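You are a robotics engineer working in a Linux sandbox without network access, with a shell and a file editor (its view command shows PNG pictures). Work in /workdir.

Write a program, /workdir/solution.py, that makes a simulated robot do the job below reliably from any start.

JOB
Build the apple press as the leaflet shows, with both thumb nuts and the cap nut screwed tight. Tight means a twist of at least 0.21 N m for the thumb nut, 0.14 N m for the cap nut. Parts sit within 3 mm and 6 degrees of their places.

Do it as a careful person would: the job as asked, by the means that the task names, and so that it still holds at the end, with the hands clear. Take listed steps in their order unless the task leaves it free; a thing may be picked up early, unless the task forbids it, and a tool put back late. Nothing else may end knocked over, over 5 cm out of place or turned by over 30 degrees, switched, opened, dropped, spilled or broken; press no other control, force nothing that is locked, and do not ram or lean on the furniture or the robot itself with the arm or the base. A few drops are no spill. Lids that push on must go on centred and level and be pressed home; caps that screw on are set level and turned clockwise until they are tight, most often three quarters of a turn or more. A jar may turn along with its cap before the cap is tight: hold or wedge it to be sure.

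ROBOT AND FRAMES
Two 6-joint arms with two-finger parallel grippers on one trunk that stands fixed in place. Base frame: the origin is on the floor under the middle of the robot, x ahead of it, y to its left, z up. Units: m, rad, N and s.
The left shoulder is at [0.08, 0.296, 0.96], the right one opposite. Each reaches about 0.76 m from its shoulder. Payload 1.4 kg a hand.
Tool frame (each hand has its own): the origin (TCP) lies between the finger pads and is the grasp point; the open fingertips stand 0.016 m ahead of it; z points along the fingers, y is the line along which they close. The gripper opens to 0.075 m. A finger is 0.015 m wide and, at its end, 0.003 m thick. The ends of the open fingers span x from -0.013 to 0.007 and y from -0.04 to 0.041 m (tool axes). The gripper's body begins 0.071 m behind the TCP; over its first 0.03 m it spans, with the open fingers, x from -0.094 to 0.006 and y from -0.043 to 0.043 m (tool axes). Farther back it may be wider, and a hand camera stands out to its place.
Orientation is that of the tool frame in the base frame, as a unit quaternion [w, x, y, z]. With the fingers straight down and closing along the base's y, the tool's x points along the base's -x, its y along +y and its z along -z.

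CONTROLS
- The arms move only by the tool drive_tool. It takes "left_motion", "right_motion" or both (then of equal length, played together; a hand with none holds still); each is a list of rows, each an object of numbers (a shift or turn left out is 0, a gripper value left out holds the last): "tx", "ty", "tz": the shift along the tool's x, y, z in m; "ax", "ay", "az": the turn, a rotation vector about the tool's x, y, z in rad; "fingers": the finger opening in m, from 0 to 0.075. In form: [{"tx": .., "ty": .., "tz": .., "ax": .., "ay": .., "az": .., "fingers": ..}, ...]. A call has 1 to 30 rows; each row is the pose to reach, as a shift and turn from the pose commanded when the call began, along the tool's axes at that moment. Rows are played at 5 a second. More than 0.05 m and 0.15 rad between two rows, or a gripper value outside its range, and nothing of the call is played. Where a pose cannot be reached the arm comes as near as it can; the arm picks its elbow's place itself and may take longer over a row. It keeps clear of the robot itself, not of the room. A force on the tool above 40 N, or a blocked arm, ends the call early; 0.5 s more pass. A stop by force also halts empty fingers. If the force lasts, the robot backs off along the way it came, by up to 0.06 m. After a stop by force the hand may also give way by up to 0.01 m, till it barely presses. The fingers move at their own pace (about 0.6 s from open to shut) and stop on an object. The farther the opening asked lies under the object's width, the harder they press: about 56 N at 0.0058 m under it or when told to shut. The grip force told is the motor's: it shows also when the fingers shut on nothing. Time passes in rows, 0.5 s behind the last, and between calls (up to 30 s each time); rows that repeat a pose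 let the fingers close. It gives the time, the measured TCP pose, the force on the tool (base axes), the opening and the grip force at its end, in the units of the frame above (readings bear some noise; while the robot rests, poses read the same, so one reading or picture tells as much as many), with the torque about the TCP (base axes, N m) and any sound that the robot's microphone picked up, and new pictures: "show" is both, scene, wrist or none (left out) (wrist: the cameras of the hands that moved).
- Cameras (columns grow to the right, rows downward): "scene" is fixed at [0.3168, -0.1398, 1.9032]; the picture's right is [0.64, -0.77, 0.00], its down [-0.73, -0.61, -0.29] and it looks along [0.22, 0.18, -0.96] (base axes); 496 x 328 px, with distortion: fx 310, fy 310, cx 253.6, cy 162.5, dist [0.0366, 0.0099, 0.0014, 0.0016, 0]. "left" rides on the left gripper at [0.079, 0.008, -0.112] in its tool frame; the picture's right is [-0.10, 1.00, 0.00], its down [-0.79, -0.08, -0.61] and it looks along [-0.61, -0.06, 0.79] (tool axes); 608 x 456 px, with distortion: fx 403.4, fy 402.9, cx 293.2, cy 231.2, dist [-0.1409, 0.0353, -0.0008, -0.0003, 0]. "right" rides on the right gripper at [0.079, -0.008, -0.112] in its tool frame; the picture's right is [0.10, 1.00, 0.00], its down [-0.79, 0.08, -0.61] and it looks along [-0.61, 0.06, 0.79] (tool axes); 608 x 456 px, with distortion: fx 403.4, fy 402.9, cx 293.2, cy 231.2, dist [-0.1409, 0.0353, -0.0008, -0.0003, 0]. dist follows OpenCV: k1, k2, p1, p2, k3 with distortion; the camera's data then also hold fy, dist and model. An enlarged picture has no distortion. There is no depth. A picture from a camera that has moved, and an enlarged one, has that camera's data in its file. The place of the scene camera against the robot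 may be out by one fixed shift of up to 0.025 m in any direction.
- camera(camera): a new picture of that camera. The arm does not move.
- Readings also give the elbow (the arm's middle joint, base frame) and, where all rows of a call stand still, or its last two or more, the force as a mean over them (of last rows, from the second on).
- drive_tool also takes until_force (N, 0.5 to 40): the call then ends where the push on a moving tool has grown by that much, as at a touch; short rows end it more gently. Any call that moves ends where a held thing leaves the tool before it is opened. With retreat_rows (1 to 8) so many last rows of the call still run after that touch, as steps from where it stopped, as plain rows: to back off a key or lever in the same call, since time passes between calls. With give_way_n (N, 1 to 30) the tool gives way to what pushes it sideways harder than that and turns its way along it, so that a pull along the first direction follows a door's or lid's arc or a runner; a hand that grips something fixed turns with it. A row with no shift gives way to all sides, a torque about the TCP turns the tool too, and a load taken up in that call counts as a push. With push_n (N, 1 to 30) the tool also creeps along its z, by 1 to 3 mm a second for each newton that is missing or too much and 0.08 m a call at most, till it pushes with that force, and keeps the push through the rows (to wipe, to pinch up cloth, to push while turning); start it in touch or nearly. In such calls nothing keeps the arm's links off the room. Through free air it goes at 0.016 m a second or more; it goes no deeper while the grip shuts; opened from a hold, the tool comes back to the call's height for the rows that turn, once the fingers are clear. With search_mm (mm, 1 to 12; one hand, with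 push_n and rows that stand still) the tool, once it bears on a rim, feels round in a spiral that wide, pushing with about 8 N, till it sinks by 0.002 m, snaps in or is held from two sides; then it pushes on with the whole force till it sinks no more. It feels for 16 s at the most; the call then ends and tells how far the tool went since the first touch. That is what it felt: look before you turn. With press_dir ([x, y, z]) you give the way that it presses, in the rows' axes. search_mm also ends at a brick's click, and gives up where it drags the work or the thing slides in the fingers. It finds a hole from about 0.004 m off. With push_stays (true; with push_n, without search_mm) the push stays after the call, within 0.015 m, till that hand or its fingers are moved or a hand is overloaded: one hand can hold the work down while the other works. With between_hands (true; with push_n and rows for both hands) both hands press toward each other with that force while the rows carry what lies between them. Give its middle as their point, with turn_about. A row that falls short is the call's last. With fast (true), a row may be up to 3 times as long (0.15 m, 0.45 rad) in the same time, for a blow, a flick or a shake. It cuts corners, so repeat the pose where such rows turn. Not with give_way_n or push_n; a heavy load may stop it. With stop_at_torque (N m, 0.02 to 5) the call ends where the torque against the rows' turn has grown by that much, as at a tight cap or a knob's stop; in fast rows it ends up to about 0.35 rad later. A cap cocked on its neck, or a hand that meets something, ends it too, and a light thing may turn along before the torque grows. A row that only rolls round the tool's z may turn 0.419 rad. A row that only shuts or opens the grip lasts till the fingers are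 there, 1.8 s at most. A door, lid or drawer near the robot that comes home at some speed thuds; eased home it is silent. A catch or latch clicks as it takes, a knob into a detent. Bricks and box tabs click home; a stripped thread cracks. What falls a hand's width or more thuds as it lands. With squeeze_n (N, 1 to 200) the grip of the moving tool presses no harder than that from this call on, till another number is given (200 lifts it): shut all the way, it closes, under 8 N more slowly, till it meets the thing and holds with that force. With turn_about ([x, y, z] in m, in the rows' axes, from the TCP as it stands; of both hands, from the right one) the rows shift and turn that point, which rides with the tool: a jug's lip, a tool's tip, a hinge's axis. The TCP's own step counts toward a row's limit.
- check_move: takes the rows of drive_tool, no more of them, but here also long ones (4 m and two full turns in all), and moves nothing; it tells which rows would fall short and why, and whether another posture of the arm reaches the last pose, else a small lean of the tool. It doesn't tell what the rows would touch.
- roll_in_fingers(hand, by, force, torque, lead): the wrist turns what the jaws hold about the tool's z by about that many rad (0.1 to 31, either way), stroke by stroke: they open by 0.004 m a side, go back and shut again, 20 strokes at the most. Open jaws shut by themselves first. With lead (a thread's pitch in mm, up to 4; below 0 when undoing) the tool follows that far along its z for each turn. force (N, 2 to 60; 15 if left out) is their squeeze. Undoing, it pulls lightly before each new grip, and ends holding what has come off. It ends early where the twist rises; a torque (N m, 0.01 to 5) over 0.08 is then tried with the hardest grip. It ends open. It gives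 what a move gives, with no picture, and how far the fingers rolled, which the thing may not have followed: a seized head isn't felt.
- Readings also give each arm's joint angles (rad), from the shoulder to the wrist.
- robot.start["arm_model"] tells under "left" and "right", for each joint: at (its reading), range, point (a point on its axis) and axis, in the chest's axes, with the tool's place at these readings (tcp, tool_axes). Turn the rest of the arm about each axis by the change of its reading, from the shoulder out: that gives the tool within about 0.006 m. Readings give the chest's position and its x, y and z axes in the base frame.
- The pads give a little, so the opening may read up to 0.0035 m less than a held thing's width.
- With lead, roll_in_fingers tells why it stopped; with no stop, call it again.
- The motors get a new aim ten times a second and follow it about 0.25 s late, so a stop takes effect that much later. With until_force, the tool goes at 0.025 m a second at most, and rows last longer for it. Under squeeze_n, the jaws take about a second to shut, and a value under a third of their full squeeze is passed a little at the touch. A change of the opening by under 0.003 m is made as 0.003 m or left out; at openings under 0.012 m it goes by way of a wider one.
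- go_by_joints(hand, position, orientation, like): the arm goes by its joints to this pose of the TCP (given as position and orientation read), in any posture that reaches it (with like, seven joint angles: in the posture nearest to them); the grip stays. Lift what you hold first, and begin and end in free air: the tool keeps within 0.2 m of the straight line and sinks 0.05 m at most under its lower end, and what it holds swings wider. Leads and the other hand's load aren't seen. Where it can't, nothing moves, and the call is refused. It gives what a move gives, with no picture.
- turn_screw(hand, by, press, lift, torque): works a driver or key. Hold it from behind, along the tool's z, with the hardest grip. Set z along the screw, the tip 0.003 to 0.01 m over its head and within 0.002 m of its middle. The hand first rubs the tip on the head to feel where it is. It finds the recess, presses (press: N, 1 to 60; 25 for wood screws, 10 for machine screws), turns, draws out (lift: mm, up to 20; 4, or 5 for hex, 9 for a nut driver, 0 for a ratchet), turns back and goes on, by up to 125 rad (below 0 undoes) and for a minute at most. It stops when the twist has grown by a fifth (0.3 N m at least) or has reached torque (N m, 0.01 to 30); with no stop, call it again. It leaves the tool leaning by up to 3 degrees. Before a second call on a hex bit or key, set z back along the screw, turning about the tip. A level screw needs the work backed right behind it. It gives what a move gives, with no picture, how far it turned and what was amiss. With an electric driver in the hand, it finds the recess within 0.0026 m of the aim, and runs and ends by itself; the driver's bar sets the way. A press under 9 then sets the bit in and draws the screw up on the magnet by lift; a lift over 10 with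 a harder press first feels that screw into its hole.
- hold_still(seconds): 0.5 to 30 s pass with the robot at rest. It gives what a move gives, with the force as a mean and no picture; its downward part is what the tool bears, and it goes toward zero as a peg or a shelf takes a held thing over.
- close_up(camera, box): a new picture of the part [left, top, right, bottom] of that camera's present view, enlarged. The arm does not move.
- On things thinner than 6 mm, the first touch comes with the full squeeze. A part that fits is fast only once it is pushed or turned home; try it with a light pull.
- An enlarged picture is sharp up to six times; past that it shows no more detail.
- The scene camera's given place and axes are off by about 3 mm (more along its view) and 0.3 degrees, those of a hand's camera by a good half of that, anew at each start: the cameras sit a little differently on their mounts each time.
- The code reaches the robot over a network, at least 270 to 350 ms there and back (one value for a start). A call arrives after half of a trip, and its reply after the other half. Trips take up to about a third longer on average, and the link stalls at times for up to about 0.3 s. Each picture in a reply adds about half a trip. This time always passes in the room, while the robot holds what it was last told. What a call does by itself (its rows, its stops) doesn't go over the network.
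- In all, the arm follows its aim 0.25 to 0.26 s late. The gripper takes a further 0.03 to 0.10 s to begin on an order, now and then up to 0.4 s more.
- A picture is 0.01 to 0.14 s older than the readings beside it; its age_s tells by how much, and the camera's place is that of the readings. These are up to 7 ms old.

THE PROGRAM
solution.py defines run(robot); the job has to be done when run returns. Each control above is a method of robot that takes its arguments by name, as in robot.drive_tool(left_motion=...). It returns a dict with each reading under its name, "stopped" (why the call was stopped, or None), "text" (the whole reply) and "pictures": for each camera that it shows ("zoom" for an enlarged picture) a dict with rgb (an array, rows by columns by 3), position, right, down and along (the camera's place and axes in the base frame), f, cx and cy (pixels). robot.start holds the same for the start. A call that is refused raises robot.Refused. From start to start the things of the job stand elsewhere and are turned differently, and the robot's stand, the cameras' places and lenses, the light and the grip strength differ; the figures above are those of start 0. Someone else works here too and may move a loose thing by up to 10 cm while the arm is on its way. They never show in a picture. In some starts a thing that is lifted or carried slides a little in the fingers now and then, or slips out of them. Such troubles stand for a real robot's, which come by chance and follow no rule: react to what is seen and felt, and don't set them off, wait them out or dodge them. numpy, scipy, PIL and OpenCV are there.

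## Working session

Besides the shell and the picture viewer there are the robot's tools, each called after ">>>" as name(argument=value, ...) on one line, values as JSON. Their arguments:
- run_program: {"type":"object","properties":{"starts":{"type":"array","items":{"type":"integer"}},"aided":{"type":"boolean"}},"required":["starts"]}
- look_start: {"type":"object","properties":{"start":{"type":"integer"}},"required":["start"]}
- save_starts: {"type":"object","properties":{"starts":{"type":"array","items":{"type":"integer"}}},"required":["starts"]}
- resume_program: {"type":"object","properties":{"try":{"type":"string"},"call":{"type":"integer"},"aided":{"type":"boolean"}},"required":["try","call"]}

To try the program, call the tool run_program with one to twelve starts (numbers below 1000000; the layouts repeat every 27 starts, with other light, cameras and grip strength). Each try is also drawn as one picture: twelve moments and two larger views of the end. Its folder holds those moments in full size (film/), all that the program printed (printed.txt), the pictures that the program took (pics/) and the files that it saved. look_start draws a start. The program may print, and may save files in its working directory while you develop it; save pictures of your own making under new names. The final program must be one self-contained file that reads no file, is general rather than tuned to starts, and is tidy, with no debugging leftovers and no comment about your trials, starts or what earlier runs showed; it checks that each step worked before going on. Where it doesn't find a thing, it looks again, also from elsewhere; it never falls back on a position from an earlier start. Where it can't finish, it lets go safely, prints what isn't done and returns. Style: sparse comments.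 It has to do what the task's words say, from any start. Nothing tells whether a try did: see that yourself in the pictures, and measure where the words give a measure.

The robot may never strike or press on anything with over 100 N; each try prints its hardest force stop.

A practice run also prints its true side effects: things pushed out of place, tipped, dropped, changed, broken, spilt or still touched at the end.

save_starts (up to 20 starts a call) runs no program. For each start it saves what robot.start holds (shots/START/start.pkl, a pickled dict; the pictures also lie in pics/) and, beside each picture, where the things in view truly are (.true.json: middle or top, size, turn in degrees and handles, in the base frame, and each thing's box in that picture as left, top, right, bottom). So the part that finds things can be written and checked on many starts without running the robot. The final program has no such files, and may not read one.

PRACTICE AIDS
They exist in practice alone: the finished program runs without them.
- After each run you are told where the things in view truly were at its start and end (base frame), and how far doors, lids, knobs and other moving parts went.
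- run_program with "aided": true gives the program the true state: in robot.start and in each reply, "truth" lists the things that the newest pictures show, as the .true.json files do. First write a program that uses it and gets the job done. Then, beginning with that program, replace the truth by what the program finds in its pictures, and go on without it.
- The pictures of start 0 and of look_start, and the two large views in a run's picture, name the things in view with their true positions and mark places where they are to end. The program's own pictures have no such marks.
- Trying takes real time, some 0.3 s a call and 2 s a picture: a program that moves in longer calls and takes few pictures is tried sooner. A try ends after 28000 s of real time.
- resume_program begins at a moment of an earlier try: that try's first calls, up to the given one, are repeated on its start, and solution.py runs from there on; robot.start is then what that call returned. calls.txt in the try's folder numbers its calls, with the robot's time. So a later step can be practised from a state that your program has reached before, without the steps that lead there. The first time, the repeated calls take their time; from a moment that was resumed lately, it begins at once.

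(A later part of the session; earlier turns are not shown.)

```bash
cd /workdir && cat src/f_arm.py
```

```text
# ---------------------------------------------------------------- the arms

JOINTS = [0, 1, 3, 4, 5, 6]
STIFFNESS = np.array([80, 80, 80, 10, 10, 10.0])
FRICTION = np.array([5.5, 5, 7, 7, 9.5, 10]) * 1e-3
BACKLASH = np.array([3.8, 1.4, 0.4, 0.3, 1.2, 1.2]) * 1e-3
WANDER = np.array([2.4, 1.6, 2.0, 2.0, 1.6, 1.6]) * 1e-3
SPRING = np.array([0, 0.5, 3.5, 2.5, 0.5, 0.5]) * 1e-3
SCATTER = np.array([3, 6, 5, 4.5, 2.5, 2.5]) * 1e-3
SHOULDER = np.eye(6)[1]
STRAIGHT_ELBOW = 0.24
ELBOW_ROOM = 0.095
OPEN = 75 * MM
SHORT = 'fell short'
HANDS = {}


def hand(opening):
    key = int(round(opening / MM))
    if key not in HANDS:
        HANDS[key] = hand_shape(key)
    return HANDS[key]


class Linkage:
    """Closed-form kinematics; links in the arm's plane are complex numbers."""

    def __init__(self, model, chest):
        q, self.range = np.array(model['at'])[JOINTS], np.array(model['range'])[JOINTS]
        if model['axis'][0][2] > 0:
            mirror, zero = np.array([-1, 1, 1, 1, -1, -1]), np.array([0, 0, 0, 0, np.pi, 0])
            q, self.range = zero + mirror * q, np.sort(zero + mirror * self.range.T, 0).T
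        self.range[2, 0] = STRAIGHT_ELBOW + 0.1
        points = np.array(model['point'])[JOINTS] + chest
        self.foot, plane = points[0], turn([0, 0, -q[0]])
        points, axis = (points - self.foot) @ plane, np.array(model['axis'])[JOINTS[4]] @ plane
        points[4] += axis * ((points[5] - points[4]) @ axis)
        c = points[:, 0] + 1j * points[:, 2]
        self.shoulder, self.links = c[1], np.diff(c[1:5]) * np.exp(1j * np.cumsum(q[1:4]))
        self.start = pose(np.array(model['tool_axes']).T, np.array(model['tcp']) + chest)
        self.tool = (self.start[:3, 3] - self.foot - plane @ (points[4] * [1, 0, 1])) @ self.start[:3, :3]

    def forward(self, q):
        """The tool's pose from the foot, and each joint's point and axis."""
        plane, pitch = turn([0, 0, -q[0]]), np.cumsum(q[1:4])
        c = np.cumsum(np.r_[0, self.shoulder, self.links * np.exp(-1j * pitch), 0])
        points = np.c_[c.real, np.zeros(6), c.imag] @ plane.T
        R = plane @ turn([0, pitch[2] - np.pi, 0]) @ turn([q[4] - np.pi / 2, 0, 0])
        axes = np.array([-UP, plane[:, 1], plane[:, 1], plane[:, 1], R[:, 0], R[:, 2]])
        R = R @ turn([0, 0, q[5]]) @ DOWN
        return pose(R, points[5] + R @ self.tool), points, axes

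    def inverse(self, T):
        """Joint angles for a pose from the foot, and by how far it is out of reach."""
        wrist = T[:3, 3] - T[:3, :3] @ self.tool
        heading = np.arctan2(wrist[1], wrist[0])
        M = turn([0, 0, -heading]) @ T[:3, :3] @ DOWN
        pitch = np.pi + np.arctan2(M[0, 2], M[2, 2])
        upper, fore, neck = self.links
        span = np.hypot(wrist[0], wrist[1]) + 1j * wrist[2] - neck * np.exp(-1j * pitch) - self.shoulder
        bend = np.arccos(np.clip((abs(span) ** 2 - abs(upper) ** 2 - abs(fore) ** 2) / (2 * abs(upper * fore)), -1, 1))
        elbow = bend + np.angle(fore / upper)
        shoulder = np.angle((upper + fore * np.exp(-1j * elbow)) / span)
        q = [-heading, shoulder, elbow, pitch - shoulder - elbow, np.arccos(np.clip(M[1, 2], -1, 1)),
             np.arctan2(M[1, 0], M[1, 1])]
        return np.array(q), max(abs(span) - abs(upper) - abs(fore), 0)


class Arm(Frame):
    """An arm's calibration, and moves that allow for its friction, play and softness."""

    def __init__(self, world, robot, side):
        start = robot.start
        self.world, self.robot, self.side, self.parent = world, robot, side, None
        self.sign = 1 if side == 'left' else -1
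        self.linkage = Linkage(start['arm_model'][side], np.array(start['chest position']))
        self.offsets, self.wander = np.zeros(6), np.zeros(6)
        self.base, self.end = pose(p=self.linkage.foot), pose()
        sd = np.r_[[0.025, 0.035, 0.035, 0.045, 0.03, 0.03], WANDER, [4 * MM] * 3, [0.01] * 3, [3 * MM] * 3, [0.02] * 3]
        self.states = world.add(self, np.diag(sd ** 2))
        picture = start['pictures'][side]
        self.mount = inv(self.linkage.start) @ camera_pose(picture)
        self.camera = Frame(world, self, self.mount, spread(1.7, 1.7, 0.25, 0.25))
        self.camera.name, self.camera.lens = side, Lens(picture)
        self.hand = Body(world, side + ' hand', hand(OPEN), self, pose(), np.zeros((6, 6)))
        self.q, self.play, self.drive = None, np.zeros(6), np.zeros(6)
        self.friction, self.bias, self.run = np.ones(6), np.array([0, -0.1, -0.05, 0, 0, 0]), np.zeros(6)
        self.doubt = np.tile(np.diag([0.2, 0.2]) ** 2, (6, 1, 1))
        self.extra = np.zeros((2, 6))
        self.held, self.adrift = None, False
        self.gripped = self.slide = self.origin = None
        self.take_readings(start)
        self.command = self.q.copy()
        world.arms.append(self)

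    # -- where it is

    @property
    def angles(self):
        return self.q - BACKLASH * self.play

    @property
    def T(self):
        return self.place(self.angles)

    def place(self, q):
        return self.base @ self.linkage.forward(q + self.offsets + self.wander)[0] @ self.end

    def solve(self, T):
        """Joint angles for a true pose, and how much room they leave to the limits."""
        q, short = self.linkage.inverse(inv(self.base) @ T @ inv(self.end))
        q = q - self.offsets - self.wander
        room = min((q - self.linkage.range[:, 0]).min(), (self.linkage.range[:, 1] - q).min())
        return q, min(room, -10 * short) if short else room

    def jacobian(self):
        T, points, axes = self.linkage.forward(self.angles + self.offsets + self.wander)
        T = T @ self.end
        joints = np.c_[np.cross(axes, T[:3, 3] - points) @ T[:3, :3], axes @ T[:3, :3]].T
        J = np.zeros((6, len(self.world.P)))
        J[:, self.states] = np.c_[joints, joints, adjoint(inv(T)), np.eye(6)]
        return J

    def correct(self, dx):
        self.offsets, self.wander = self.offsets + dx[:6], self.wander + dx[6:12]
        self.base, self.end = self.base @ exp(dx[12:18]), self.end @ exp(dx[18:])

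    def forget(self, share):
        """Part of the small error that the calibration cannot explain is drawn anew."""
        i, keep, P = slice(self.states.start + 6, self.states.start + 12), np.sqrt(np.ones(6) - share), self.world.P
        self.wander = self.wander * keep
        P[i] *= keep[:, None]
        P[:, i] *= keep
        P[i, i] += np.diag(share * WANDER ** 2)

    def balls(self, q=None):
        """Spheres that cover the arm behind the gripper's body."""
        T, points, _ = self.linkage.forward((self.angles if q is None else q) + self.offsets)
        wrist = apply(T @ self.end, np.array([[-44, 0, -100], [-44, 0, -135], [82, 0, -118], [50, 0, -112]]) * MM)
        links = np.vstack([np.linspace(points[k], points[k + 1], 5)[1:] for k in (1, 2)])
        centres = np.vstack([wrist, links, points[4], points[4] + 0.04 * (T[:3, :3] @ [-1, 0, 0])])
        return apply(self.base, centres), np.r_[32, 32, 18, 8, [42] * 8, 38, 34] * MM

    def take_readings(self, reply):
        T = pose(from_quaternion(reply[self.side + '_orientation']), reply[self.side + '_position'])
        q = self.linkage.inverse(moved(T, -self.linkage.foot))[0]
        if self.q is not None:
            self.play = np.clip(self.play + (q - self.q) / BACKLASH, -1, 1)
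        self.q, self.width = q, reply[self.side + '_grip_width']
        self.hand.shape, self.shut = hand(self.width), reply[self.side + '_grasp_force'] > 5

    # -- moving

    def give(self, q, force, point, torque=(0, 0, 0)):
        """How far the joints must be led for the hand to exert a force at a point of the tool."""
        T, points, axes = self.linkage.forward(q + self.offsets)
        return (np.cross(axes, apply(T, point) - points) @ force + axes @ np.array(torque, float)) / STIFFNESS

    def drag(self, q, load):
        """The lead that overcomes each joint's friction, which grows with its load."""
        T, points, axes = self.linkage.forward(q + self.offsets)
        centres = [(points[1] + points[2]) / 2, (points[2] + points[3]) / 2, points[4], apply(T, np.array([-0.03, 0, -0.08]))]
        masses = np.array([[1.4, 1, 0.8, 0.8]] * 2 + [[0, 1, 0.8, 0.8], [0, 0, 0.8, 0.8]] + [[0, 0, 0, 0.8]] * 2)
        weight = 9.81 * np.cross(axes, masses @ centres - masses.sum(1)[:, None] * points)[:, 2]
        return FRICTION + 0.145 * np.abs(weight / STIFFNESS + load)

    def load(self, q):
        """The lead that carries what the hand holds."""
        if not self.held:
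            return np.zeros(6)
        return self.give(q, 9.81 * self.held.mass * UP, apply(self.held.rel, self.held.shape.centre))

    def commands(self, start, path, lead=None):
        """What to ask of the joints so that they keep to a path; lead is added to press on something."""
        rows = []
        for k, (q, step) in enumerate(zip(path, np.diff([start] + list(path), axis=0))):
            self.drive = np.clip(self.drive + step / 0.0015, -1, 1)
            self.run = np.where(self.run * self.drive < 0, 0, self.run) + step
            load = self.load(q) + (0 if lead is None else lead[k])
            rows.append(q + load + BACKLASH * self.drive + self.drag(q, load) * (self.friction * self.drive + self.bias))
        return rows

    def follow(self, path, fingers=None, lead=None, hold=2, **options):
        steps, rows = np.diff([self.angles] + list(path), axis=0), self.commands(self.angles, path, lead)
        reply = self.send(rows + rows[-1:] * hold, fingers, **options)
        if lead is None and reply['stopped'] not in (None, SHORT):
            raise Setback(f'the {self.side} arm met something')
        if lead is None and not reply['stopped'] and np.abs(path[-1] - self.angles).max() > 0.02:
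            reply = self.send(rows[-1:] * 2)
        travel, sure = np.abs(steps).sum(), (self.run * self.drive > 0.012) & (np.abs(self.drive) == 1)
        self.forget(np.r_[0.1 if travel < 0.2 and sure[0] else 0.6, [1 - np.exp(-travel / 0.5) * 0.95] * 5])
        self.extra *= np.exp(-travel)
        if lead is None and not self.adrift:
            self.play = np.where(sure, self.drive, self.play)
            miss = (path[-1] - self.angles) / self.drag(path[-1], self.load(path[-1]))
            self.learn(sure & (np.abs(steps.sum(0)) > 0.004), miss, travel)
        return reply

    def nudge(self, step, lead=0.0):
        """Turns some joints a little; all end with their command in the middle of their friction."""
        way, goal, joints = np.sign(step), self.angles + step, np.arange(6)
        side, load = (way > 0).astype(int), self.load(goal)
        drag = self.drag(goal, load + lead)
        rest = np.where(way == 0, self.q, goal + BACKLASH * way) + load + drag * self.bias
        rest = np.where((way == 0) & (self.drive == 0), self.command, rest)
        led = rest + lead + way * (drag * self.friction + SPRING + self.extra[side, joints])
        first = np.where(way == 0, rest, (self.command + led) / 2)
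        reply = self.send([first] + [led] * 3 + [rest] if way.any() else [rest])
        self.drive, self.run = np.zeros(6), np.zeros(6)
        self.forget(np.r_[0.3 * abs(way[0]), [0.03] * 5])
        short = (goal - self.angles) * way
        if not np.any(lead):
            self.extra[side, joints] += np.clip(0.35 * short, -0.003, 0.003) + 0.001 * (short > 0.7 * np.abs(step))
        return reply

    def learn(self, sure, miss, travel):
        """Tracks each joint's friction and sag from how far it fell short."""
        for j in range(6):
            P, h = self.doubt[j], np.array([self.drive[j], 1.0])
            P += np.eye(2) * 0.015 ** 2 * (1 + 2 * travel)
            if sure[j] and abs(miss[j]) < 1.2:
                gain = P @ h / (h @ P @ h + 0.25 ** 2)
                self.friction[j] += gain[0] * miss[j]
                self.bias[j] += gain[1] * miss[j]
                P -= np.outer(gain, h @ P)

    def send(self, commands, fingers=None, **options):
        rows, openings, (low, high) = [], [], self.linkage.range.T
        for q, opening in zip(commands, np.broadcast_to(fingers, len(commands))):
            last, q = rows[-1] if rows else self.command, np.clip(q, low - 0.02, high)
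            step = log(inv(self.linkage.forward(last)[0]) @ self.linkage.forward(q)[0])
            n = int(max(norm(step[:3]) / 0.047, norm(step[3:]) / 0.14) / (3 if options.get('fast') else 1)) + 1
            rows += list(np.linspace(last, q, n + 1)[1:])
            openings += [{} if opening is None else {'fingers': float(opening)}] * n
        for i in range(0, len(rows), 30):
            origin = inv(self.linkage.forward(self.command)[0])
            motion = [dict(zip(('tx', 'ty', 'tz', 'ax', 'ay', 'az'), map(float, log(origin @ self.linkage.forward(q)[0]))),
                           **opening) for q, opening in zip(rows[i:i + 30], openings[i:])]
            reply = self.robot.drive_tool(**{self.side + '_motion': motion}, **options)
            self.command = rows[i:i + 30][-1]
            self.world.take_readings(reply)
            if reply['stopped']:
                for arm in self.world.arms:
                    arm.command, arm.drive, arm.adrift = arm.q.copy(), np.zeros(6), True
            elif self.side + ' hand out of reach' in reply['text']:
                self.command = self.q + self.drag(self.q, 0) * (self.friction * self.drive + self.bias)
                reply['stopped'], self.adrift = SHORT, True
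            if reply['stopped']:
                break
        if self.held and reply['stopped']:
            self.world.take_readings(self.robot.hold_still(seconds=0.8))
        if self.held and self.width < self.gripped / 2:
            body, self.held = self.held, None
            body.attach(None)
            raise Lost(body)
        return reply

    def anchor(self):
        """After a stop the commanded pose is known only roughly, so it is set anew."""
        if self.adrift:
            T = moved(self.linkage.forward(self.command)[0], self.linkage.foot)
            try:
                self.world.take_readings(self.robot.go_by_joints(hand=self.side, position=T[:3, 3].tolist(),
                                                                 orientation=to_quaternion(T[:3, :3])))
                self.adrift = False
            except self.robot.Refused:
                pass

    def timed(self, waypoints, speed=1.0):
        """Rows along the waypoints, with rounded corners and a soft start and stop."""
        def cost(Q):
            T = [self.linkage.forward(q)[0] for q in Q]
            steps = np.array([log(inv(A) @ B) for A, B in zip(T, T[1:])])
            return np.max([norm(steps[:, :3]) / 0.04, norm(steps[:, 3:]) / 0.12,
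                           np.abs(np.diff(Q, axis=0)).max(1) / 0.15], 0) + 1e-6

        def resample(Q, at):
            along = np.r_[0, np.cumsum(cost(Q))]
            return np.array([np.interp(at(along[-1]), along, column) for column in Q.T]).T

        def profile(length):
            n = int(np.ceil(min(length / speed + 2.5, np.sqrt(10 * length / speed) + 9 * (length > 2.5 * speed))))
            k = np.arange(n) + 0.5
            v = np.minimum(np.minimum(k, n - k) / 2.5, 1)
            return length * np.cumsum(v) / v.sum()

        Q = resample(np.array(waypoints), lambda length: np.linspace(0, length, int(2 * length) + 6))
        for _ in range(3):
            Q[1:-1] = (Q[:-2] + 2 * Q[1:-1] + Q[2:]) / 4
        return resample(Q, profile)

    def line(self, goal, speed=0.4):
        n = int(norm(goal[:3, 3] - self.T[:3, 3]) / 0.01) + 2
        solved = [self.solve(between(self.T, goal, t)) for t in np.linspace(0, 1, n)]
        if min(room for _, room in solved[1:]) < -0.02:
            raise Setback('out of reach')
        return self.timed([q for q, _ in solved], speed)

    def glide(self, goal, speed=0.4, **options):
        return self.follow(self.line(goal, speed), **options)

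    def rise(self, height, speed=0.4):
        """Goes straight up, as far as the reach allows."""
        self.anchor()
        while height > 0.005 and self.solve(moved(self.T, height * UP))[1] < -0.01:
            height -= 0.005
        return self.glide(moved(self.T, height * UP), speed)

    def steer(self, point, goal):
        """A short move of a point of the tool, for which the two hand joints rest."""
        ways = np.array([[1, 0, 0, 0, 0, 0], [0, 1, 0, -1, 0, 0], [0, 0, 1, -1, 0, 0]], float)
        q, start, path = self.angles, apply(self.T, point), []
        for share in np.linspace(0, 1, int(norm(goal - start) / 0.004) + 3)[1:]:
            for _ in range(2):
                at = apply(self.place(q), point)
                J = np.array([apply(self.place(q + 1e-4 * way), point) - at for way in ways]).T / 1e-4
                q = q + np.linalg.solve(J, start + share * (goal - start) - at) @ ways
            path.append(q)
        if (q - self.angles)[0] * self.drive[0] < 0 and abs(q - self.angles)[0] < 0.0012:
            path = [np.r_[self.angles[0], q[1:]] for q in path]
        self.drive[4:] = 0
        return self.follow(path)

    def push(self, path, forces, point, **options):
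        return self.follow(path, lead=self.leads(path, forces, point), **options)

    def leads(self, path, forces, point):
        return [self.give(q, force, point) for q, force in zip(path, np.broadcast_to(forces, (len(path), 3)))]

    def relax(self):
        self.drive = np.ones(6)
        return self.nudge(np.zeros(6))

    def grip(self, opening):
        return self.send([self.command], opening)

    # -- keeping clear

    def cover(self, q, opening, held, step):
        """Points and spheres that stand for the arm and what it holds."""
        T, shape = self.place(q), self.hand.shape if opening is None else hand(opening)
        centres, radii = self.balls(q)
        P = [apply(T, shape.skin(step))]
        if held is None and self.held:
            held = self.held.shape, self.held.rel
        if held:
            P.append(apply(T @ held[1], held[0].skin(9 * MM)))
        P = np.vstack(P)
        return np.vstack([P, centres]), np.r_[np.zeros(len(P)), radii]

    def clearance(self, q, opening=None, ignore=(), cap=0.03, held=None):
        """The least gap to the table and to the things on it."""
        P, sizes = self.cover(q, opening, held, (7 if cap > 0.01 else 4) * MM)
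        gap = min(cap, (P[:, 2] - sizes).min() - self.world.floor)
        low, high = (P - sizes[:, None]).min(0), (P + sizes[:, None]).max(0)
        for body in self.world.bodies:
            if body is not self.held and body not in ignore:
                B = body.T
                middle = apply(B, body.shape.centre)
                if norm(np.clip(middle, low, high) - middle) < body.shape.radius + cap:
                    near = norm(P - middle) < body.shape.radius + cap + sizes
                    gap = min(gap, body.shape.distance(apply(inv(B), P[near]), sizes[near], cap))
        return gap

    def apart(self, q, opening=None, theirs=None):
        """The least gap to the other arm."""
        A, a = self.cover(q, opening, None, 0.02)
        B, b = self.other.cover(self.other.angles if theirs is None else theirs, None, None, 0.02)
        return (cdist(A, B) - a[:, None] - b).min()

    @property
    def other(self):
        return self.world.arms[self.world.arms[0] is self]

    def raised(self, q, height, back=0.0):
        """The same hand higher up, drawn in as far as the reach demands."""
        T = self.place(q)
        inward = (self.linkage.foot - T[:3, 3]) * [1, 1, 0]
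        for pull in back + np.arange(0, 0.2, 0.02):
            new, room = self.solve(moved(T, height * UP + pull * inward / norm(inward)))
            if room > 0.02:
                return new
        return q - [0, 2 * height, 0, 0, 0, 0]

    def route(self, goal, opening=None, margin=0.018):
        self.anchor()
        start = self.angles
        ends = [(self.place(q), max(self.clearance(q, opening), -0.004) - 0.003) for q in (start, goal)]
        z, shy = np.array([T[2, 3] for T, _ in ends]), min(ELBOW_ROOM, self.apart(start, opening) - 0.005)

        def free(path):
            Q = np.vstack([start, path])
            Q = np.vstack([Q[1:-1], (Q[1:] + Q[:-1]) / 2])
            for q in Q[np.random.default_rng(0).permutation(len(Q))]:
                p = self.place(q)[:3, 3]
                need = min([margin] + [gap + 0.12 * max(norm(p - T[:3, 3]) - 0.03, 0) for T, gap in ends])
                if self.clearance(q, opening, cap=margin + MM) < need or self.apart(q, opening) < shy:
                    return False
            return True

        plans = [[start, goal]]
        for back in (0, 0.06, 0.14):
            for extra in (0, 0.03, 0.06, 0.1, 0.15, 0.2):
                heights = z.max() + extra - z
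                plans.append([start, self.raised(start, heights[0], back), self.raised(goal, heights[1], back), goal])
                if back:
                    plans.append([start, self.raised(start, heights[0])] + plans[-1][1:3]
                                 + [self.raised(goal, heights[1]), goal])
        plans.sort(key=lambda plan: np.abs(np.diff(plan, axis=0)).max(1).sum())
        for plan in plans:
            path = self.timed(plan)
            if free(path):
                return path
        return None

    def travel(self, goal, fingers=None):
        (q, room), opening = self.solve(goal), max(fingers or 0, self.width)
        if room < 0:
            raise Setback('out of reach')
        path = self.route(q, opening)
        if path is None and not self.other.held:
            self.other.park()
        for margin in (0.018, 0.011, 0.006):
            path = self.route(q, opening, margin) if path is None else path
        if path is None:
            raise Setback('no free way')
        self.follow(path, fingers)
        if norm((self.T - goal)[:3, 3]) > 0.025:
            raise Setback(f'the {self.side} arm fell short')

    def park(self):
        q = self.solve(leaning((0.27, self.sign * 0.36, 1.0), self.sign * 15 * DEG, 10 * DEG))[0]
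        if np.abs(q - self.angles).max() > 0.1:
            for margin in (0.018, 0.008):
                path = self.route(q, None, margin)
                if path is not None:
                    return self.follow(path)
            raise Setback('no free way')
        return None

    def make_room(self, poses):
        if min(self.apart(self.solve(T)[0]) for T in poses) < ELBOW_ROOM:
            self.other.park()
```

```bash
cd /workdir && cat src/j_handle.py src/j_screw.py
```

```text
# ---------------------------------------------------------------- handling

BITE = 3.5 * MM
IN_PLACE = 2.4 * MM
AIMS = [pose()] * 3 + [flat(x, y) for x, y in ngon(1.4 * MM, 4)[[0, 2, 1, 3]]] + [pose()] * 2


class Handler:
    """Picks parts up and sets them in, guided by the cameras."""

    def __init__(self, world, eyes):
        self.world, self.eyes = world, eyes

    def confirm(self, arm, body):
        bodies = [body.parent, body] if body.parent else [body]
        if not self.eyes.look(arm.camera, bodies, corners(body), 30)[-1].good:
            raise Lost(body)

    def reach(self, arm, body, grip):
        arm.make_room([body.T @ grip.T, moved(body.T @ grip.T, 0.08 * UP)])
        arm.travel(moved(body.T @ grip.T, STANDOFF * UP), grip.opening)
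        self.confirm(arm, body)
        if norm((body.T @ grip.T - arm.T)[:2, 3]) > 2 * MM:
            arm.glide(moved(body.T @ grip.T, 0.7 * STANDOFF * UP), 0.25)
            self.confirm(arm, body)
        goal = body.T @ grip.T
        arm.glide(moved(goal, MM * UP), 0.25)
        for _ in range(2):
            note('reach miss', ((arm.T - goal)[:3, 3] / MM).round(1), mmdeg(inv(goal) @ arm.T)[3:])  # dev
            if norm((goal - arm.T)[:3, 3]) < 2.5 * MM:
                return
            arm.steer(np.zeros(3), goal[:3, 3])
        if norm((goal - arm.T)[:3, 3]) > 4 * MM:
            arm.rise(STANDOFF)
            raise Setback(f'the fingers met something at the {body.name}')

    def close(self, arm, grip):
        reply = arm.grip(0)
        note('closed', round(arm.width / MM, 1), 'of', grip.width / MM, reply[arm.side + '_grasp_force'])  # dev
        return abs(arm.width - grip.width + 1.5 * MM) < 3.5 * MM

    def take(self, arm, body, grip):
        body.tried.append(grip)
        self.reach(arm, body, grip)
        G = flat(*grip.point, grip.heading)
        pads = inv(grip.T) @ G
        askew = log(inv(arm.T @ pads) @ body.T @ G)
        if not self.close(arm, grip):
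            arm.grip(grip.opening)
            arm.rise(STANDOFF)
            raise Lost(body)
        A = adjoint(G)
        arm.origin = Task(arm, [body], [grip], body.parent, [body.nominal], np.array(body.mouths) / MM, force=2,
                          marks=[body.parent] if body.parent else [], play=spread(2, 0.5, 0.7, 2))
        body.haunts = [(body.parent, body.nominal)]
        body.put(arm, pads @ exp(askew * [1, 0, 1, 0, 1, grip.round]) @ inv(G),
                 A @ spread((1.5, 0.35), 1.5, (0.8, 2), 0.5 + 1.5 * grip.round) @ A.T)
        arm.slide = A @ spread((1, 0.03), 1, (0.1, 1.5), 0.05 + 0.5 * grip.round) @ A.T
        arm.held, arm.gripped = body, arm.width
        arm.rise(lift(body))

    def error(self, task, body, seat):
        """The part's offset from its seat, in the seat's frame."""
        return log(inv(task.frame() @ seat) @ body.T)

    def aim(self, task, body, seat, height):
        return task.frame() @ flat(z=height) @ seat @ inv(body.rel)

    def watch(self, task, body, seat):
        """Measures the part against its seat with both hand cameras; tells whether it was seen."""
        points = np.vstack([corners(body), apply(task.frame() @ seat, level(ngon(0.03, 8), 0))])
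        views = [self.eyes.shoot(arm.camera, points, 25) for arm in (task.arm.other, task.arm)]
        for view in views:
            self.eyes.register(view, task.marks)
        seen = [self.world.observe(view, body).good for view in views]
        T, A = body.relative(task.parent)  # dev
        note('  error', mmdeg(inv(seat) @ T), 'sd', np.sqrt(np.diag(A @ self.world.P @ A.T)) / np.r_[[MM] * 3, [DEG] * 3])  # dev
        return any(seen)

    def track(self, task, body, seat, doubt):
        """Finds the part in the hand, where it may have slid."""
        for share in (doubt, 25):
            body.loosen(share * task.arm.slide)
            if self.watch(task, body, seat):
                return
        raise Setback(f'the {body.name} cannot be made out in the hand')

    @staticmethod
    def jolted(task):
        for mark in task.marks:
            mark.loosen(mark.kind.rattle)

    def lower(self, task, body, seat, height, force, speed=0.2):
        arm = task.arm
        path = arm.line(self.aim(task, body, seat, height), speed)
        path = np.vstack([path, path[-1:]])
        reply = arm.push(path, np.outer(np.linspace(0, 1, len(path) + 1)[1:] ** 2, -force * UP), body.rel[:3, 3])
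        note('  lowered to', round(height / MM, 1), force, mmdeg(exp(self.error(task, body, seat))), reply[arm.side + '_contact_force'])  # dev
        return self.error(task, body, seat)[2]

    def arc(self, task, body, seat, height, q=None):
        """Where the shoulder alone would bring the part at a height: its turn, the miss, and the joints' bearing on it."""
        arm, goal = task.arm, inv(task.frame() @ flat(z=height) @ seat)
        q = start = arm.angles if q is None else q

        def miss(q):
            return log(goal @ arm.place(q) @ body.rel)

        for _ in range(2):
            J = np.array([miss(q + 1e-4 * unit) - miss(q) for unit in np.eye(6)]).T / 1e-4
            q = q - SHOULDER * miss(q)[2] / J[2, 1]
        return q - start, miss(q), J - np.outer(J[:, 1], J[2]) / J[2, 1]

    def hover(self, task, body, seat, height):
        task.arm.anchor()
        q = task.arm.solve(self.aim(task, body, seat, height))[0]
        q += self.arc(task, body, seat, task.over(height), q)[0]
        task.arm.follow(task.arm.timed([task.arm.angles, q], 0.3))
        task.arm.relax()

    def trim(self, task, body, seat, height):
        """Nudges as few joints as will do until the shoulder's arc meets the seat; tells how far it was off."""
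        arm, first = task.arm, None
        for count in range(10):
            _, miss, J = self.arc(task, body, seat, height)
            note('  trim', mmdeg(exp(miss)), 'at', round((self.error(task, body, seat)[2] - height) / MM, 1))  # dev
            miss, J = miss / task.leeway, J / task.leeway[:, None]
            first = norm(miss) if first is None else first
            if norm(miss) < 1 + 0.15 * max(count - 4, 0):
                break
            best = np.inf, None
            for pick in product((0, 1), (0,), (0, 1), (0, 1), (0, 1), (0, 1)):
                if any(pick):
                    A = J * pick
                    step = np.linalg.solve(A.T @ A + 30 * np.eye(6), -A.T @ miss) * pick
                    score = norm(miss + A @ step) ** 2 + 0.15 * ((A * SCATTER) ** 2).sum()
                    best = min(best, (score, step), key=lambda choice: choice[0])
            rise = self.arc(task, body, seat, task.over(height), arm.angles + best[1])[0]
            step = best[1] + rise * (abs(rise[1]) > task.over(height) - height)
            before = arm.angles  # dev
            arm.nudge(step)
            note('    nudge', (step * 1000).round(1), ((arm.angles - before) * 1000).round(1))  # dev
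        return first

    def swing(self, task, body, seat, height, force=0.0):
        """Lowers the part by the shoulder alone, the only move that keeps to its path."""
        arm = task.arm
        lead = SHOULDER * arm.give(arm.angles, -force * UP, body.rel[:3, 3])
        arm.nudge(self.arc(task, body, seat, height)[0], lead)
        note('  swung to', round(height / MM, 1), force, mmdeg(exp(self.error(task, body, seat))))  # dev
        return self.error(task, body, seat)[2]

    def line_up(self, task, body, seat, height):
        self.hover(task, body, seat, height)
        for doubt in (1, 0):
            self.track(task, body, seat, doubt)
            if self.trim(task, body, seat, height) < 3:
                break

    def approach(self, task, body, seat, *later):
        arm = task.arm
        arm.make_room([*later] + [self.aim(task, body, seat, height) for height in (task.release, task.entry + 0.05)])
        above = self.aim(task, body, seat, task.entry + 0.02)
        arm.travel(moved(above, self.way_out(arm, above)))
        body.haunts.append((task.parent, seat))
        self.take_stock(task, body, seat, later)

    def take_stock(self, task, body, seat, later=(), elsewhere=False):
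        """Brings the idle hand's camera to the seat and measures everything afresh."""
        arm, mouth = task.arm, task.frame() @ flat(z=task.entry) @ seat
        rim = level(1.1 * body.shape.corners[body.shape.corners[:, 2] < 1.5 * MM, :2], MM)
        stand_by(arm.other, np.vstack([apply(mouth, rim), apply(mouth, rim + 0.012 * UP), apply(body.T, rim)]),
                 [arm.solve(T)[0] for T in (self.aim(task, body, seat, task.release), *later)], elsewhere)
        self.jolted(task)
        self.track(task, body, seat, 4)

    def enter(self, task, body, seat, mouth):
        """Brings the part past a height at which it can catch."""
        for k, aim in enumerate(AIMS):
            if k in (2, 7):
                self.take_stock(task, body, seat, elsewhere=True)
            placing = task, body, seat @ aim
            self.line_up(*placing, mouth)
            depth = mouth - self.swing(*placing, mouth - 0.008, 0.5)
            if 0.4 * BITE < depth < BITE:
                depth = mouth - self.swing(*placing, mouth - 0.009, 1)
            self.jolted(task)
            if depth > BITE:
                return
            self.swing(*placing, task.over(mouth))
        raise Setback(f'the {body.name} does not go in')

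    @staticmethod
    def way_out(arm, T):
        """The shortest free, straight way from a pose to where the part has room to be a little off."""
        least = min(arm.clearance(arm.solve(T)[0]) - 1.5 * MM, 5 * MM)
        ways = [UP] + [np.r_[way, rise] for rise in (0.9, 0.4) for way in ngon(np.sqrt(1 - rise ** 2), 12)]
        best = 0.0, 0 * UP
        for length in np.arange(0, 0.15, 0.01):
            for way in ways[:1 if length == 0 else None]:
                q, room = arm.solve(moved(T, length * way))
                gap = arm.clearance(q, cap=0.013) if room > 0.04 else -1
                if gap > 0.012:
                    return length * way
                if gap < least:
                    ways = [other for other in ways if other is not way]
                elif gap > best[0] + MM:
                    best = gap, length * way
        return best[1]

    def press_home(self, task, body, seat):
        placing, home = (task, body, seat, task.release), 1.5 * task.release + 3 * MM
        if not task.centred and self.lower(*placing, task.force) < home:
            return
        for _ in range(3):
            self.line_up(*placing)
            if self.swing(*placing, task.force) < home:
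                return
        raise Setback(f'the {body.name} jams')

    def let_go(self, task, body, grip, seat):
        arm = task.arm
        arm.relax()
        arm.held = None
        body.put(task.parent, seat, task.play)
        body.mouths = task.mouths
        arm.grip(grip.loose)
        self.jolted(task)
        arm.rise(task.entry - task.release + 0.015, 0.25)

    def misfit(self, task, body, seat):
        """How far the released part is from its seat, as a share of what may pass."""
        for k, doubt in enumerate((task.play, task.play, spread(3, 5, 4, 4))):
            if k == 1:
                go_and_see(task.arm, apply(task.frame() @ seat, body.shape.centre), 0.28, 40)
            body.put(task.parent, seat, doubt)
            if self.watch(task, body, seat):
                error = self.error(task, body, seat)
                return max(norm(error[:3]) / IN_PLACE, norm(error[3:]) / (4.5 * DEG))
        raise Lost(body)

    def install(self, task, body, grip, seat):
        self.approach(task, body, seat)
        for mouth in task.mouths:
            self.enter(task, body, seat, mouth)
        self.press_home(task, body, seat)
        self.let_go(task, body, grip, seat)

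    def fit(self, task):
        """Sets a part in, and does it over while it sits badly and can be gripped again."""
        body = task.bodies[0]
        for tries_left in (3, 2, 1, 0):
            if body.parent is task.parent:
                misfit = self.misfit(task, body, body.nominal)
                tell('  placed', body.name, mmdeg(inv(body.nominal) @ body.rel))  # dev
                if misfit < 1 or not tries_left or not task.feasible():
                    break
            body, grip, seat = task.plan()
            note('plan', task.arm.side, body.name, f'cost {task.cost:.1f} pitch {grip.pitch / DEG:.0f} width {grip.width / MM}', grip.point)  # dev
            task.bodies = [body]
            self.take(task.arm, body, grip)
            self.install(task, body, grip, seat)
        if misfit > 2:
            raise Setback(f'the {body.name} does not sit in its place')
        body.seat = body.nominal

    def straighten(self, task):
        """Turns a seated part back into line without lifting it."""
        arm, (body, grip, seat) = task.arm, task.plan()
        self.reach(arm, body, grip)
        if self.close(arm, grip):
            arm.glide(task.frame() @ seat @ inv(body.T) @ arm.T, 0.2)
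            arm.relax()
            body.put(task.parent, seat, task.play)
        arm.grip(grip.opening)
        arm.rise(STANDOFF)

    def set_down(self, task, body, grip, seat):
        task.arm.travel(self.aim(task, body, seat, task.entry + 0.01))
        self.lower(task, body, seat, 0, task.force)
        self.let_go(task, body, grip, seat)

    def carry(self, task):
        body, grip, seat = task.plan()
        note('carry', body.name, f'cost {task.cost:.1f} pitch {grip.pitch / DEG:.0f}', mmdeg(seat))  # dev
        self.take(task.arm, body, grip)
        self.set_down(task, body, grip, seat)
        self.confirm(task.arm, body)
        body.tried.clear()

    def empty(self, arm):
        """Puts back what the hand holds, or opens it if it grips something fixed."""
        arm.anchor()
        if arm.held:
            task = arm.origin
            if arm.clearance(arm.angles) < 5 * MM:
                arm.rise(0.04)
            (self.install if task.parent else self.set_down)(task, arm.held, task.grips[0], task.seats[0])
        elif arm.shut:
            arm.grip(min(arm.width + 0.012, OPEN))

    def lay_down(self, arm, spot):
        """Lets go of a part on the table, however it hangs in the hand."""
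        body = arm.held
        drop = np.r_[spot - apply(body.T, body.shape.centre)[:2], TABLE - corners(body)[:, 2].min()]
        goal = moved(arm.T, drop)
        arm.travel(moved(goal, STANDOFF * UP))
        arm.push(arm.line(goal, 0.2), -2 * UP, PAD)
        arm.relax()
        body.attach(None)
        arm.held = None
        arm.grip(min(arm.width + 0.015, OPEN))
        arm.rise(STANDOFF)

    def haul(self, body, force, arm, grip, poses):
        self.reach(arm, body, grip)
        if self.close(arm, grip):
            shift = arm.T[:3, 3] - (poses[0] @ grip.T)[:3, 3]
            path = arm.timed([arm.solve(moved(T @ grip.T, shift))[0] for T in poses], 0.3)
            path = np.vstack([[arm.angles] * 2, path, path[-1:], path[-1:]])
            way = (poses[-1] @ grip.T - poses[0] @ grip.T)[:3, 3]
            share = np.interp(np.arange(len(path)), [-1, 2, len(path) - 4, len(path) - 1], [0, 1, 1, 0])
            reply = arm.push(path, np.outer(share, force * way / norm(way)), PAD)
            note('hauled', mmdeg(inv(poses[-1] @ grip.T) @ arm.T), reply[arm.side + '_contact_force'])  # dev
            arm.relax()
            body.put(None, moved(poses[-1], (arm.T - poses[-1] @ grip.T)[:3, 3] * [1, 1, 0]), spread(8, 0.3, 0.05, 5))
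        arm.grip(grip.opening)
        arm.rise(STANDOFF)


# ---------------------------------------------------------------- screwing

class Screwing:
    """Puts a nut on its stud and turns it home, stroke by stroke, with a leaning hand."""

    def __init__(self, handler, task, grip):
        self.handler, self.task, self.grip = handler, task, grip
        self.arm, self.nut, self.seat = task.arm, task.bodies[0], task.seats[0]
        self.first, self.last = task.stroke(grip)
        self.span, self.wide = self.first - self.last, grip.width + 0.028
        self.poses = [task.tool(grip, heading) for heading in np.linspace(self.first, self.last, 4)]
        note('screw', self.arm.side, self.nut.name, f'pitch {self.grip.pitch / DEG:.0f}', self.first / DEG, self.last / DEG)  # dev

    def twist(self, speed, **options):
        """Turns the hand, as it stands, clockwise round the stud; tells how far it got."""
        arm, stud, start = self.arm, self.task.stud, self.arm.T
        path = [arm.solve(flat(*stud, -a) @ flat(*-stud) @ start)[0] for a in np.linspace(0, self.span, 14)]
        reply = arm.push(arm.timed(path, speed), -2 * UP, PAD, hold=1, fast=True, **options)
        note('  twist', round(self.span / DEG), round(yaw_of(start @ inv(arm.T)) / DEG), reply['stopped'], reply[arm.side + '_wrist_torque'])  # dev
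        return yaw_of(start @ inv(arm.T)), reply['stopped'] or ''

    def sweep(self, start, end, heights, speed):
        headings, heights = np.linspace(start, end, 11), np.interp(np.arange(11), [0, 2, 8, 10], heights)
        return self.arm.timed([self.arm.solve(self.task.tool(self.grip, a, z))[0] for a, z in zip(headings, heights)], speed)

    def way_back(self, start, height):
        return self.sweep(start, self.first, height + np.array([0, 8, 8, 0]) * MM, 2.3)

    def regrip(self, height):
        """Opens the fingers and takes them back to where a stroke begins."""
        arm = self.arm
        arm.grip(self.wide)
        arm.anchor()
        arm.follow(self.way_back(self.first + yaw_of(arm.T @ inv(self.poses[0])), height), hold=1, fast=True)

    def suppose(self, height, doubt):
        """Takes the nut to be on its stud at about this height."""
        yaw = -yaw_of(self.task.frame() @ self.seat)
        self.nut.put(self.task.parent, self.seat @ flat(z=height, yaw=yaw), spread(0.3, doubt, 0.3, 0.01))

    def gauge(self, height, doubt):
        """Measures how far the nut stands over its seat."""
        self.handler.jolted(self.task)
        self.suppose(height, doubt)
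        if not self.handler.watch(self.task, self.nut, self.seat):
            raise Lost(self.nut)
        return self.handler.error(self.task, self.nut, self.seat)[2]

    def catch(self, seat):
        """Sets the nut on, gives it one stroke, and tries with a light pull whether the thread has it."""
        handler, task, arm = self.handler, self.task, self.arm
        handler.take(arm, self.nut, self.grip)
        handler.approach(task, self.nut, seat, *self.poses)
        for aim in AIMS:
            placing = task, self.nut, seat @ aim
            handler.line_up(*placing, task.entry)
            handler.swing(*placing, task.entry - 0.006, 1)
            self.twist(1.6)
            if handler.swing(*placing, task.entry + 0.009) < task.entry + 0.003:
                return handler.let_go(task, self.nut, self.grip, flat(z=task.entry - MM) @ self.seat)
            arm.glide(handler.aim(*placing, task.entry + 0.02), 1)
        raise Setback(f'the {self.nut.name} does not catch its thread')

    def spin(self, height):
        """One quick stroke and back, from open fingers to open fingers."""
        arm = self.arm
        forth, back = self.sweep(self.first, self.last, [height] * 4, 3.3), self.way_back(self.last, height)
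        forth = [arm.command] + arm.commands(arm.angles, forth, arm.leads(forth, -1 * UP, PAD))
        back = forth[-1:] + arm.commands(arm.solve(self.task.tool(self.grip, self.last, height))[0], back)
        reply = arm.send(forth + back, [0] * len(forth) + [self.wide] * len(back), fast=True)
        note('  spin', round(height / MM, 1), ((arm.T - self.task.tool(self.grip, self.first, height))[:3, 3] / MM).round(1), f'real {LOG[-1][3]:.0f}')  # dev
        if reply['stopped']:
            self.regrip(height)

    def tighten(self):
        """Turns till the twist stops the hand, and stops it again early in the next stroke."""
        snug = False
        for _ in range(int(10 * np.pi / self.span)):
            if not self.handler.close(self.arm, self.grip):
                raise Lost(self.nut)
            angle, stop = self.twist(1.2 if snug else 2, stop_at_torque=self.task.torque + 0.14)
            if snug and 'torque' in stop and angle < 50 * DEG:
                return
            snug = 'torque' in stop
            self.regrip(MM)
        raise Setback(f'the {self.nut.name} does not get tight')

    def drive(self):
        arm, task, grip = self.arm, self.task, self.grip
        height = self.handler.error(task, self.nut, self.seat)[2]
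        self.suppose(height, 1.5)
        arm.make_room(self.poses)
        self.handler.reach(arm, self.nut, Grip(grip.point / MM, self.first, grip.pitch, grip.width / MM, 9))
        height = self.handler.error(task, self.nut, self.seat)[2]
        for _ in range(3):
            height = self.gauge(height, 1.2)
            note('  height', round(height / MM, 2))  # dev
            if height < 1.2 * task.thread:
                break
            for height in np.arange(height, 0.5 * task.thread, -task.thread * self.span / (2 * np.pi)):
                self.spin(height)
            arm.forget(0.9)
        self.tighten()
        arm.grip(self.wide)
        arm.rise(0.025)
        if self.gauge(0.5 * MM, 1.5) > IN_PLACE:
            raise Setback(f'the {self.nut.name} is stuck above its seat')
        self.nut.seat = self.seat
```

```bash
cd /workdir && cat src/k_job.py src/l_run.py
```

```text
# ---------------------------------------------------------------- the job

WALLS = {RING: (57.15, 19, 20.8), HOOP: (62.75, 25.2, 2.8)}


class Job:
    def __init__(self, robot):
        self.robot, self.world = robot, World()
        self.world.floor = TABLE + 0.14
        self.left, self.right = (Arm(self.world, robot, side) for side in ('left', 'right'))
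        self.eyes = Eyes(self.world, robot)
        self.finder, self.handler = Finder(self.world, self.eyes), Handler(self.world, self.eyes)
        self.stand, self.missing = None, []
        self.progress = 0  # dev

    def every(self, kind):
        return [body for body in self.world.bodies if body.kind is kind]

    def one(self, kind):
        return self.every(kind)[0]

    def find_stand(self):
        scene = self.eyes.scene
        for _ in range(3):
            self.stand = self.finder.discover(self.eyes.shoot(scene), STAND)
            if self.stand:
                return
        raise Setback('the stand is not in sight')

    def calibrate(self, arm):
        target = self.stand.T[:3, 3] + 0.08 * UP
        for distance, steep, swing, roll in ((0.4, 45, 0, 0), (0.33, 55, 25, -25), (0.33, 35, -20, 30)):
            go_and_see(arm, target, distance, steep, arm.sign * swing, arm.sign * roll)
            self.eyes.look(arm.camera, [self.stand, arm.hand])

    def survey(self, arm, wanted, spots):
        for swing, (x, y) in product((0, 25, -25), spots):
            missing = [kind for kind in dict.fromkeys(wanted) if len(self.every(kind)) < wanted.count(kind)]
            if not missing:
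                return
            try:
                go_and_see(arm, np.array([x, y, TABLE]), 0.42, 20 + 70 * (x - 0.42), swing)
            except Setback:
                continue
            view = self.eyes.shoot(arm.camera)
            for body in [self.stand] + self.every(RING):
                self.world.observe(view, body)
            for kind in missing:
                while len(self.every(kind)) < wanted.count(kind) and self.finder.discover(view, kind):
                    pass
        if any(len(self.every(kind)) < wanted.count(kind) for kind in wanted):
            raise Setback('a part is not in sight')

    def look_around(self):
        if not self.stand:
            self.find_stand()
        if self.right.T[1, 3] > -0.2:
            self.right.park()
        self.calibrate(self.left)
        self.survey(self.left, [FULL_RACK, BEAM], [(0.45, 0.26), (0.68, 0.26), (0.56, 0.36), (0.38, 0.2), (0.74, 0.12)])
        self.left.park()
        self.calibrate(self.right)
        self.survey(self.right, [RING, WHEEL, HOOP, PLATE, NUT, NUT, CAP],
                    [(0.66, -0.32), (0.53, -0.27), (0.41, -0.25), (0.68, -0.46), (0.45, -0.42), (0.45, -0.08),
                     (0.66, -0.18), (0.58, -0.42), (0.35, -0.3)])
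        rack, beam = self.one(FULL_RACK), self.one(BEAM)
        rack.kind, rack.shape = RACK, RACK.shape
        for x, y in SLOTS:
            self.finder.add(STAVE, rack, flat(x, y, STAVE.foot), spread(0.9, 0.2, 0.4, 1))
        self.finder.add(REST, None, grounded(beam.T, TABLE), spread(2, 0.3, 0.05, 1))
        self.world.floor = TABLE
        self.edge = min(corners(body)[:, 0].min() for body in self.world.bodies if body is not beam)

    def draw_stand_near(self):
        for _ in range(2):
            plan = plan_haul(self.world, self.stand)
            if plan:
                self.handler.haul(self.stand, 23, *plan)
                self.eyes.look(plan[0].camera, [self.stand])
                note('stand at', mmdeg(self.stand.T), 'wanted', mmdeg(plan[2][-1]))  # dev

    def relocate(self, body):
        """Seeks a part where it was, where it has been or was going, and on the table round about."""
        for swing, (parent, T) in product((0, 25, -25), [(body.parent, body.rel)] + body.haunts):
            x, y, z = apply(parent.T @ T, body.shape.centre) if parent else (*T[:2, 3], TABLE + 0.02)
            arm = self.left if y > 0.1 else self.right
            try:
                arm.other.park()
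                go_and_see(arm, np.array([x, y, z]), 0.4, 40 if parent or swing else 20 + 70 * (x - 0.42), swing)
            except Setback:
                continue
            view = self.eyes.shoot(arm.camera)
            self.world.observe(view, self.stand)
            if (self.finder.recognise(arm.camera, body, parent, T)
                    or self.finder.rediscover(view, body, (x - 0.14, x + 0.14, y - 0.14, y + 0.14))):
                return
        raise Setback(f'the {body.name} is lost')

    def recover(self):
        for arm in self.world.arms:
            self.handler.empty(arm)
        for arm in self.world.arms:
            arm.park()
        while self.missing:
            self.relocate(self.missing[-1])
            self.missing[-1].tried.clear()
            self.world.bodies.append(self.missing.pop())

    def abandon(self):
        """Gets the hands empty and clear after the job has failed."""
        for arm in self.world.arms:
            for spot in [None] + (self.free_spots(arm.held, [arm]) if arm.held else []):
                try:
                    self.handler.lay_down(arm, spot) if spot else self.handler.empty(arm)
                    arm.park()
                    break
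                except (Setback, self.robot.Refused):
                    if not arm.held:
                        break

    def attempt(self, step):
        """Does a step, clearing up after each setback; gives the last one if it cannot be done."""
        trouble = None
        for _ in range(6):
            try:
                if trouble:
                    self.recover()
                return step()
            except (Setback, self.robot.Refused, np.linalg.LinAlgError,
                    Exception,  # dev
                    ) as setback:
                if not isinstance(setback, Setback): traceback.print_exc(file=sys.stdout)  # dev
                trouble = setback
                tell('SETBACK', trouble, traceback.extract_tb(trouble.__traceback__)[-2].name)  # dev
                if isinstance(trouble, Lost) and trouble.body not in self.missing:
                    self.world.bodies.remove(trouble.body)
                    self.missing.append(trouble.body)
        return trouble

    def staffed(self, task):
        """Gives the task to the other arm if that does it better, and hands the part over if neither can."""
        arm = task.arm
        if not task.feasible(8):
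            cost, task.arm = task.cost, arm.other
            if not task.feasible(min(cost - 1, 10)):
                task.arm = arm
                if cost > 12 and len(task.bodies) == 1 and not task.bodies[0].parent:
                    self.hand_over(task, task.bodies[0])
        return task

    def fit(self, task):
        self.handler.fit(self.staffed(task))

    def screw(self, task):
        if not task.bodies[0].parent:
            _, grip, seat = self.staffed(task).plan()
            Screwing(self.handler, task, grip).catch(seat)
        grip = task.turning_grip()
        Screwing(self.handler, task, grip).drive()

    def fit_ring(self):
        self.fit(Task(self.right, self.every(RING), wall_grips(*WALLS[RING]), self.stand, eight(39.8), [21.4], 13,
                      marks=[self.stand], leeway=(1.8, 2, 3)))

    def fit_stave(self):
        ring, staves = self.one(RING), self.every(STAVE)
        pockets = [P @ flat(57.15 * MM) for P in eight(0)]
        pockets = [P for P in pockets if all(stave.seat is None or norm((P - stave.seat)[:2, 3]) > 0.02 for stave in staves)]
        P = max(pockets, key=lambda P: norm(((ring.T @ P)[:3, 3] - self.left.linkage.foot)[:2]))
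        staves = [stave for stave in staves if stave.seat is None]
        strays = [stave for stave in staves if stave.parent is not self.one(RACK)]
        self.fit(StaveTask(self.left, strays[:1] or staves, stave_grips(), ring, [P, P @ flat(yaw=np.pi)], [19.8], force=6,
                           marks=[self.stand, ring]))

    def fit_hoop(self):
        ring = self.one(RING)
        self.fit(Task(self.right, self.every(HOOP), wall_grips(*WALLS[HOOP]), ring, eight(94.5), [15.5], 1, force=8,
                      marks=[self.stand, ring] + self.every(STAVE), leeway=(1.3, 1.5, 2), centred=True))

    def fit_plate(self):
        seats = [flat(z=61.2 * MM, yaw=k * np.pi / 12) for k in range(24)]
        self.fit(Task(self.right, self.every(PLATE), round_grips(62, 26.3, 9), self.stand, seats, [102], 12,
                      marks=[self.stand, self.one(HOOP)], leeway=(1.3, 2, 8), centred=True))

    def fit_beam(self):
        self.fit(Task(self.left, self.every(BEAM), round_grips(34, 15.8, 9), self.stand, eight(185)[::4], [27], force=8,
                      marks=[self.stand, self.one(HOOP)], leeway=(1, 1.5, 0.5)))

    def fit_nut(self, arm):
        stud = max((flat(x, 0, 203 * MM) for x in (-98.5 * MM, 98.5 * MM)), key=lambda T: arm.sign * (self.stand.T @ T)[1, 3])
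        nuts = [nut for nut in self.every(NUT) if nut.seat is None]
        nut = max(nuts, key=lambda nut: bool(nut.parent) + norm(nut.T[:3, 3] - arm.other.linkage.foot))
        self.screw(ScrewTask(arm, [nut], round_grips(12, 29.5, 9), self.stand, [stud], [9], thread=1.5, torque=0.21,
                             marks=[self.stand, self.one(BEAM)]))

    def wheel_task(self, seats):
        beam = self.one(BEAM)
        return Task(self.right, self.every(WHEEL), round_grips(12.5, 32, 5, 4, np.pi / 4), beam, seats, [21.2, 11],
                    force=4, marks=[self.stand, beam], leeway=(0.7, 2, 2.5), play=spread(0.5, 0.7, 0.7, 4))

    def fit_wheel(self):
        self.fit(self.wheel_task(eight(50)[::2]))

    def fit_cap(self):
        """The wheel has play on its square, and is set straight again if the work on the cap has turned it."""
        beam, wheel = self.one(BEAM), self.one(WHEEL)
        for _ in range(3):
            self.screw(ScrewTask(self.right, self.every(CAP), round_grips(12, 26.5, 9), beam, [flat(z=64 * MM)], [7.2],
                                 thread=1.25, torque=0.14, marks=[self.stand, beam, wheel]))
            task = self.wheel_task([wheel.seat])
            misfit = self.handler.misfit(task, wheel, wheel.seat)
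            tell('  wheel', mmdeg(inv(wheel.seat) @ wheel.rel))  # dev
            if misfit < 1:
                return
            self.handler.straighten(self.staffed(task))

    def hand_over(self, task, body):
        """Sets a part down where the task's arm can take it, or drags it nearer if it cannot be lifted."""
        home = body.rel
        for arm, limit in product((task.arm.other, task.arm), (9, 14)):
            carry = Task(arm, [body], task.grips, None, [home], [16], force=1, play=spread(2.5, 0.3, 0.05, 0.01))
            for x, y in self.free_spots(body, [arm, task.arm]) if carry.feasible() else ():
                body.rel = moved(home, [x, y, 0] - home[:3, 3] * [1, 1, 0])
                carry.seats, fine = [body.rel @ flat(yaw=k * np.pi / 12) for k in range(24)], task.feasible(9)
                body.rel = home
                if fine and carry.feasible(limit):
                    return self.handler.carry(carry)
        if task.feasible():
            return None
        arm = min(self.world.arms, key=lambda arm: norm(home[:3, 3] - arm.linkage.foot))
        plan = plan_drag(arm, body, far_grips(*WALLS[body.kind]) if body.kind in WALLS else task.grips)
        if not plan:
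            raise Setback(f'the {body.name} is out of reach')
        self.handler.haul(body, 1.5, *plan)
        raise Lost(body)

    def free_spots(self, body, arms):
        """Clear places on the table, the handiest for these arms first."""
        radius = norm((corners(body) - apply(body.T, body.shape.centre))[:, :2]).max()

        def room(spot):
            P = np.array([[*spot, TABLE + z] for z in (0.01, 0.04, 0.08)])
            return min(other.shape.distance(apply(inv(other.T), P), np.zeros(3), 0.2) for other in self.world.bodies
                       if other is not body) - radius

        spots = product(np.arange(self.edge + radius, 0.6, 0.02), np.arange(-0.4, 0.31, 0.02))
        spots = [(max(norm(spot - arm.linkage.foot[:2]) for arm in arms) - 4 * min(room(spot), 0.04), spot)
                 for spot in spots if room(spot) > 0.012]
        return [spot for _, spot in sorted(spots)[:12]]

    def steps(self):
        return ([('look', self.look_around), ('stand', self.draw_stand_near), ('ring', self.fit_ring)]
                + [(f'stave{k + 1}', self.fit_stave) for k in range(8)]
                + [('hoop', self.fit_hoop), ('plate', self.fit_plate), ('beam', self.fit_beam),
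                   ('nut1', lambda: self.fit_nut(self.right)), ('nut2', lambda: self.fit_nut(self.left)),
                   ('wheel', self.fit_wheel), ('cap', self.fit_cap), ('clear', self.recover)])


def eight(z):
    return [flat(z=z * MM, yaw=k * np.pi / 4) for k in range(8)]


def run(robot):
    job = Job(robot)
    steps = job.steps()
    for k, (name, step) in enumerate(steps):
        trouble = job.attempt(step)
        if trouble:
            job.abandon()
            print(f'Stopped because {trouble}. Not done:', ', '.join(name for name, _ in steps[k:]))
            return
    print('The apple press is built.')
```

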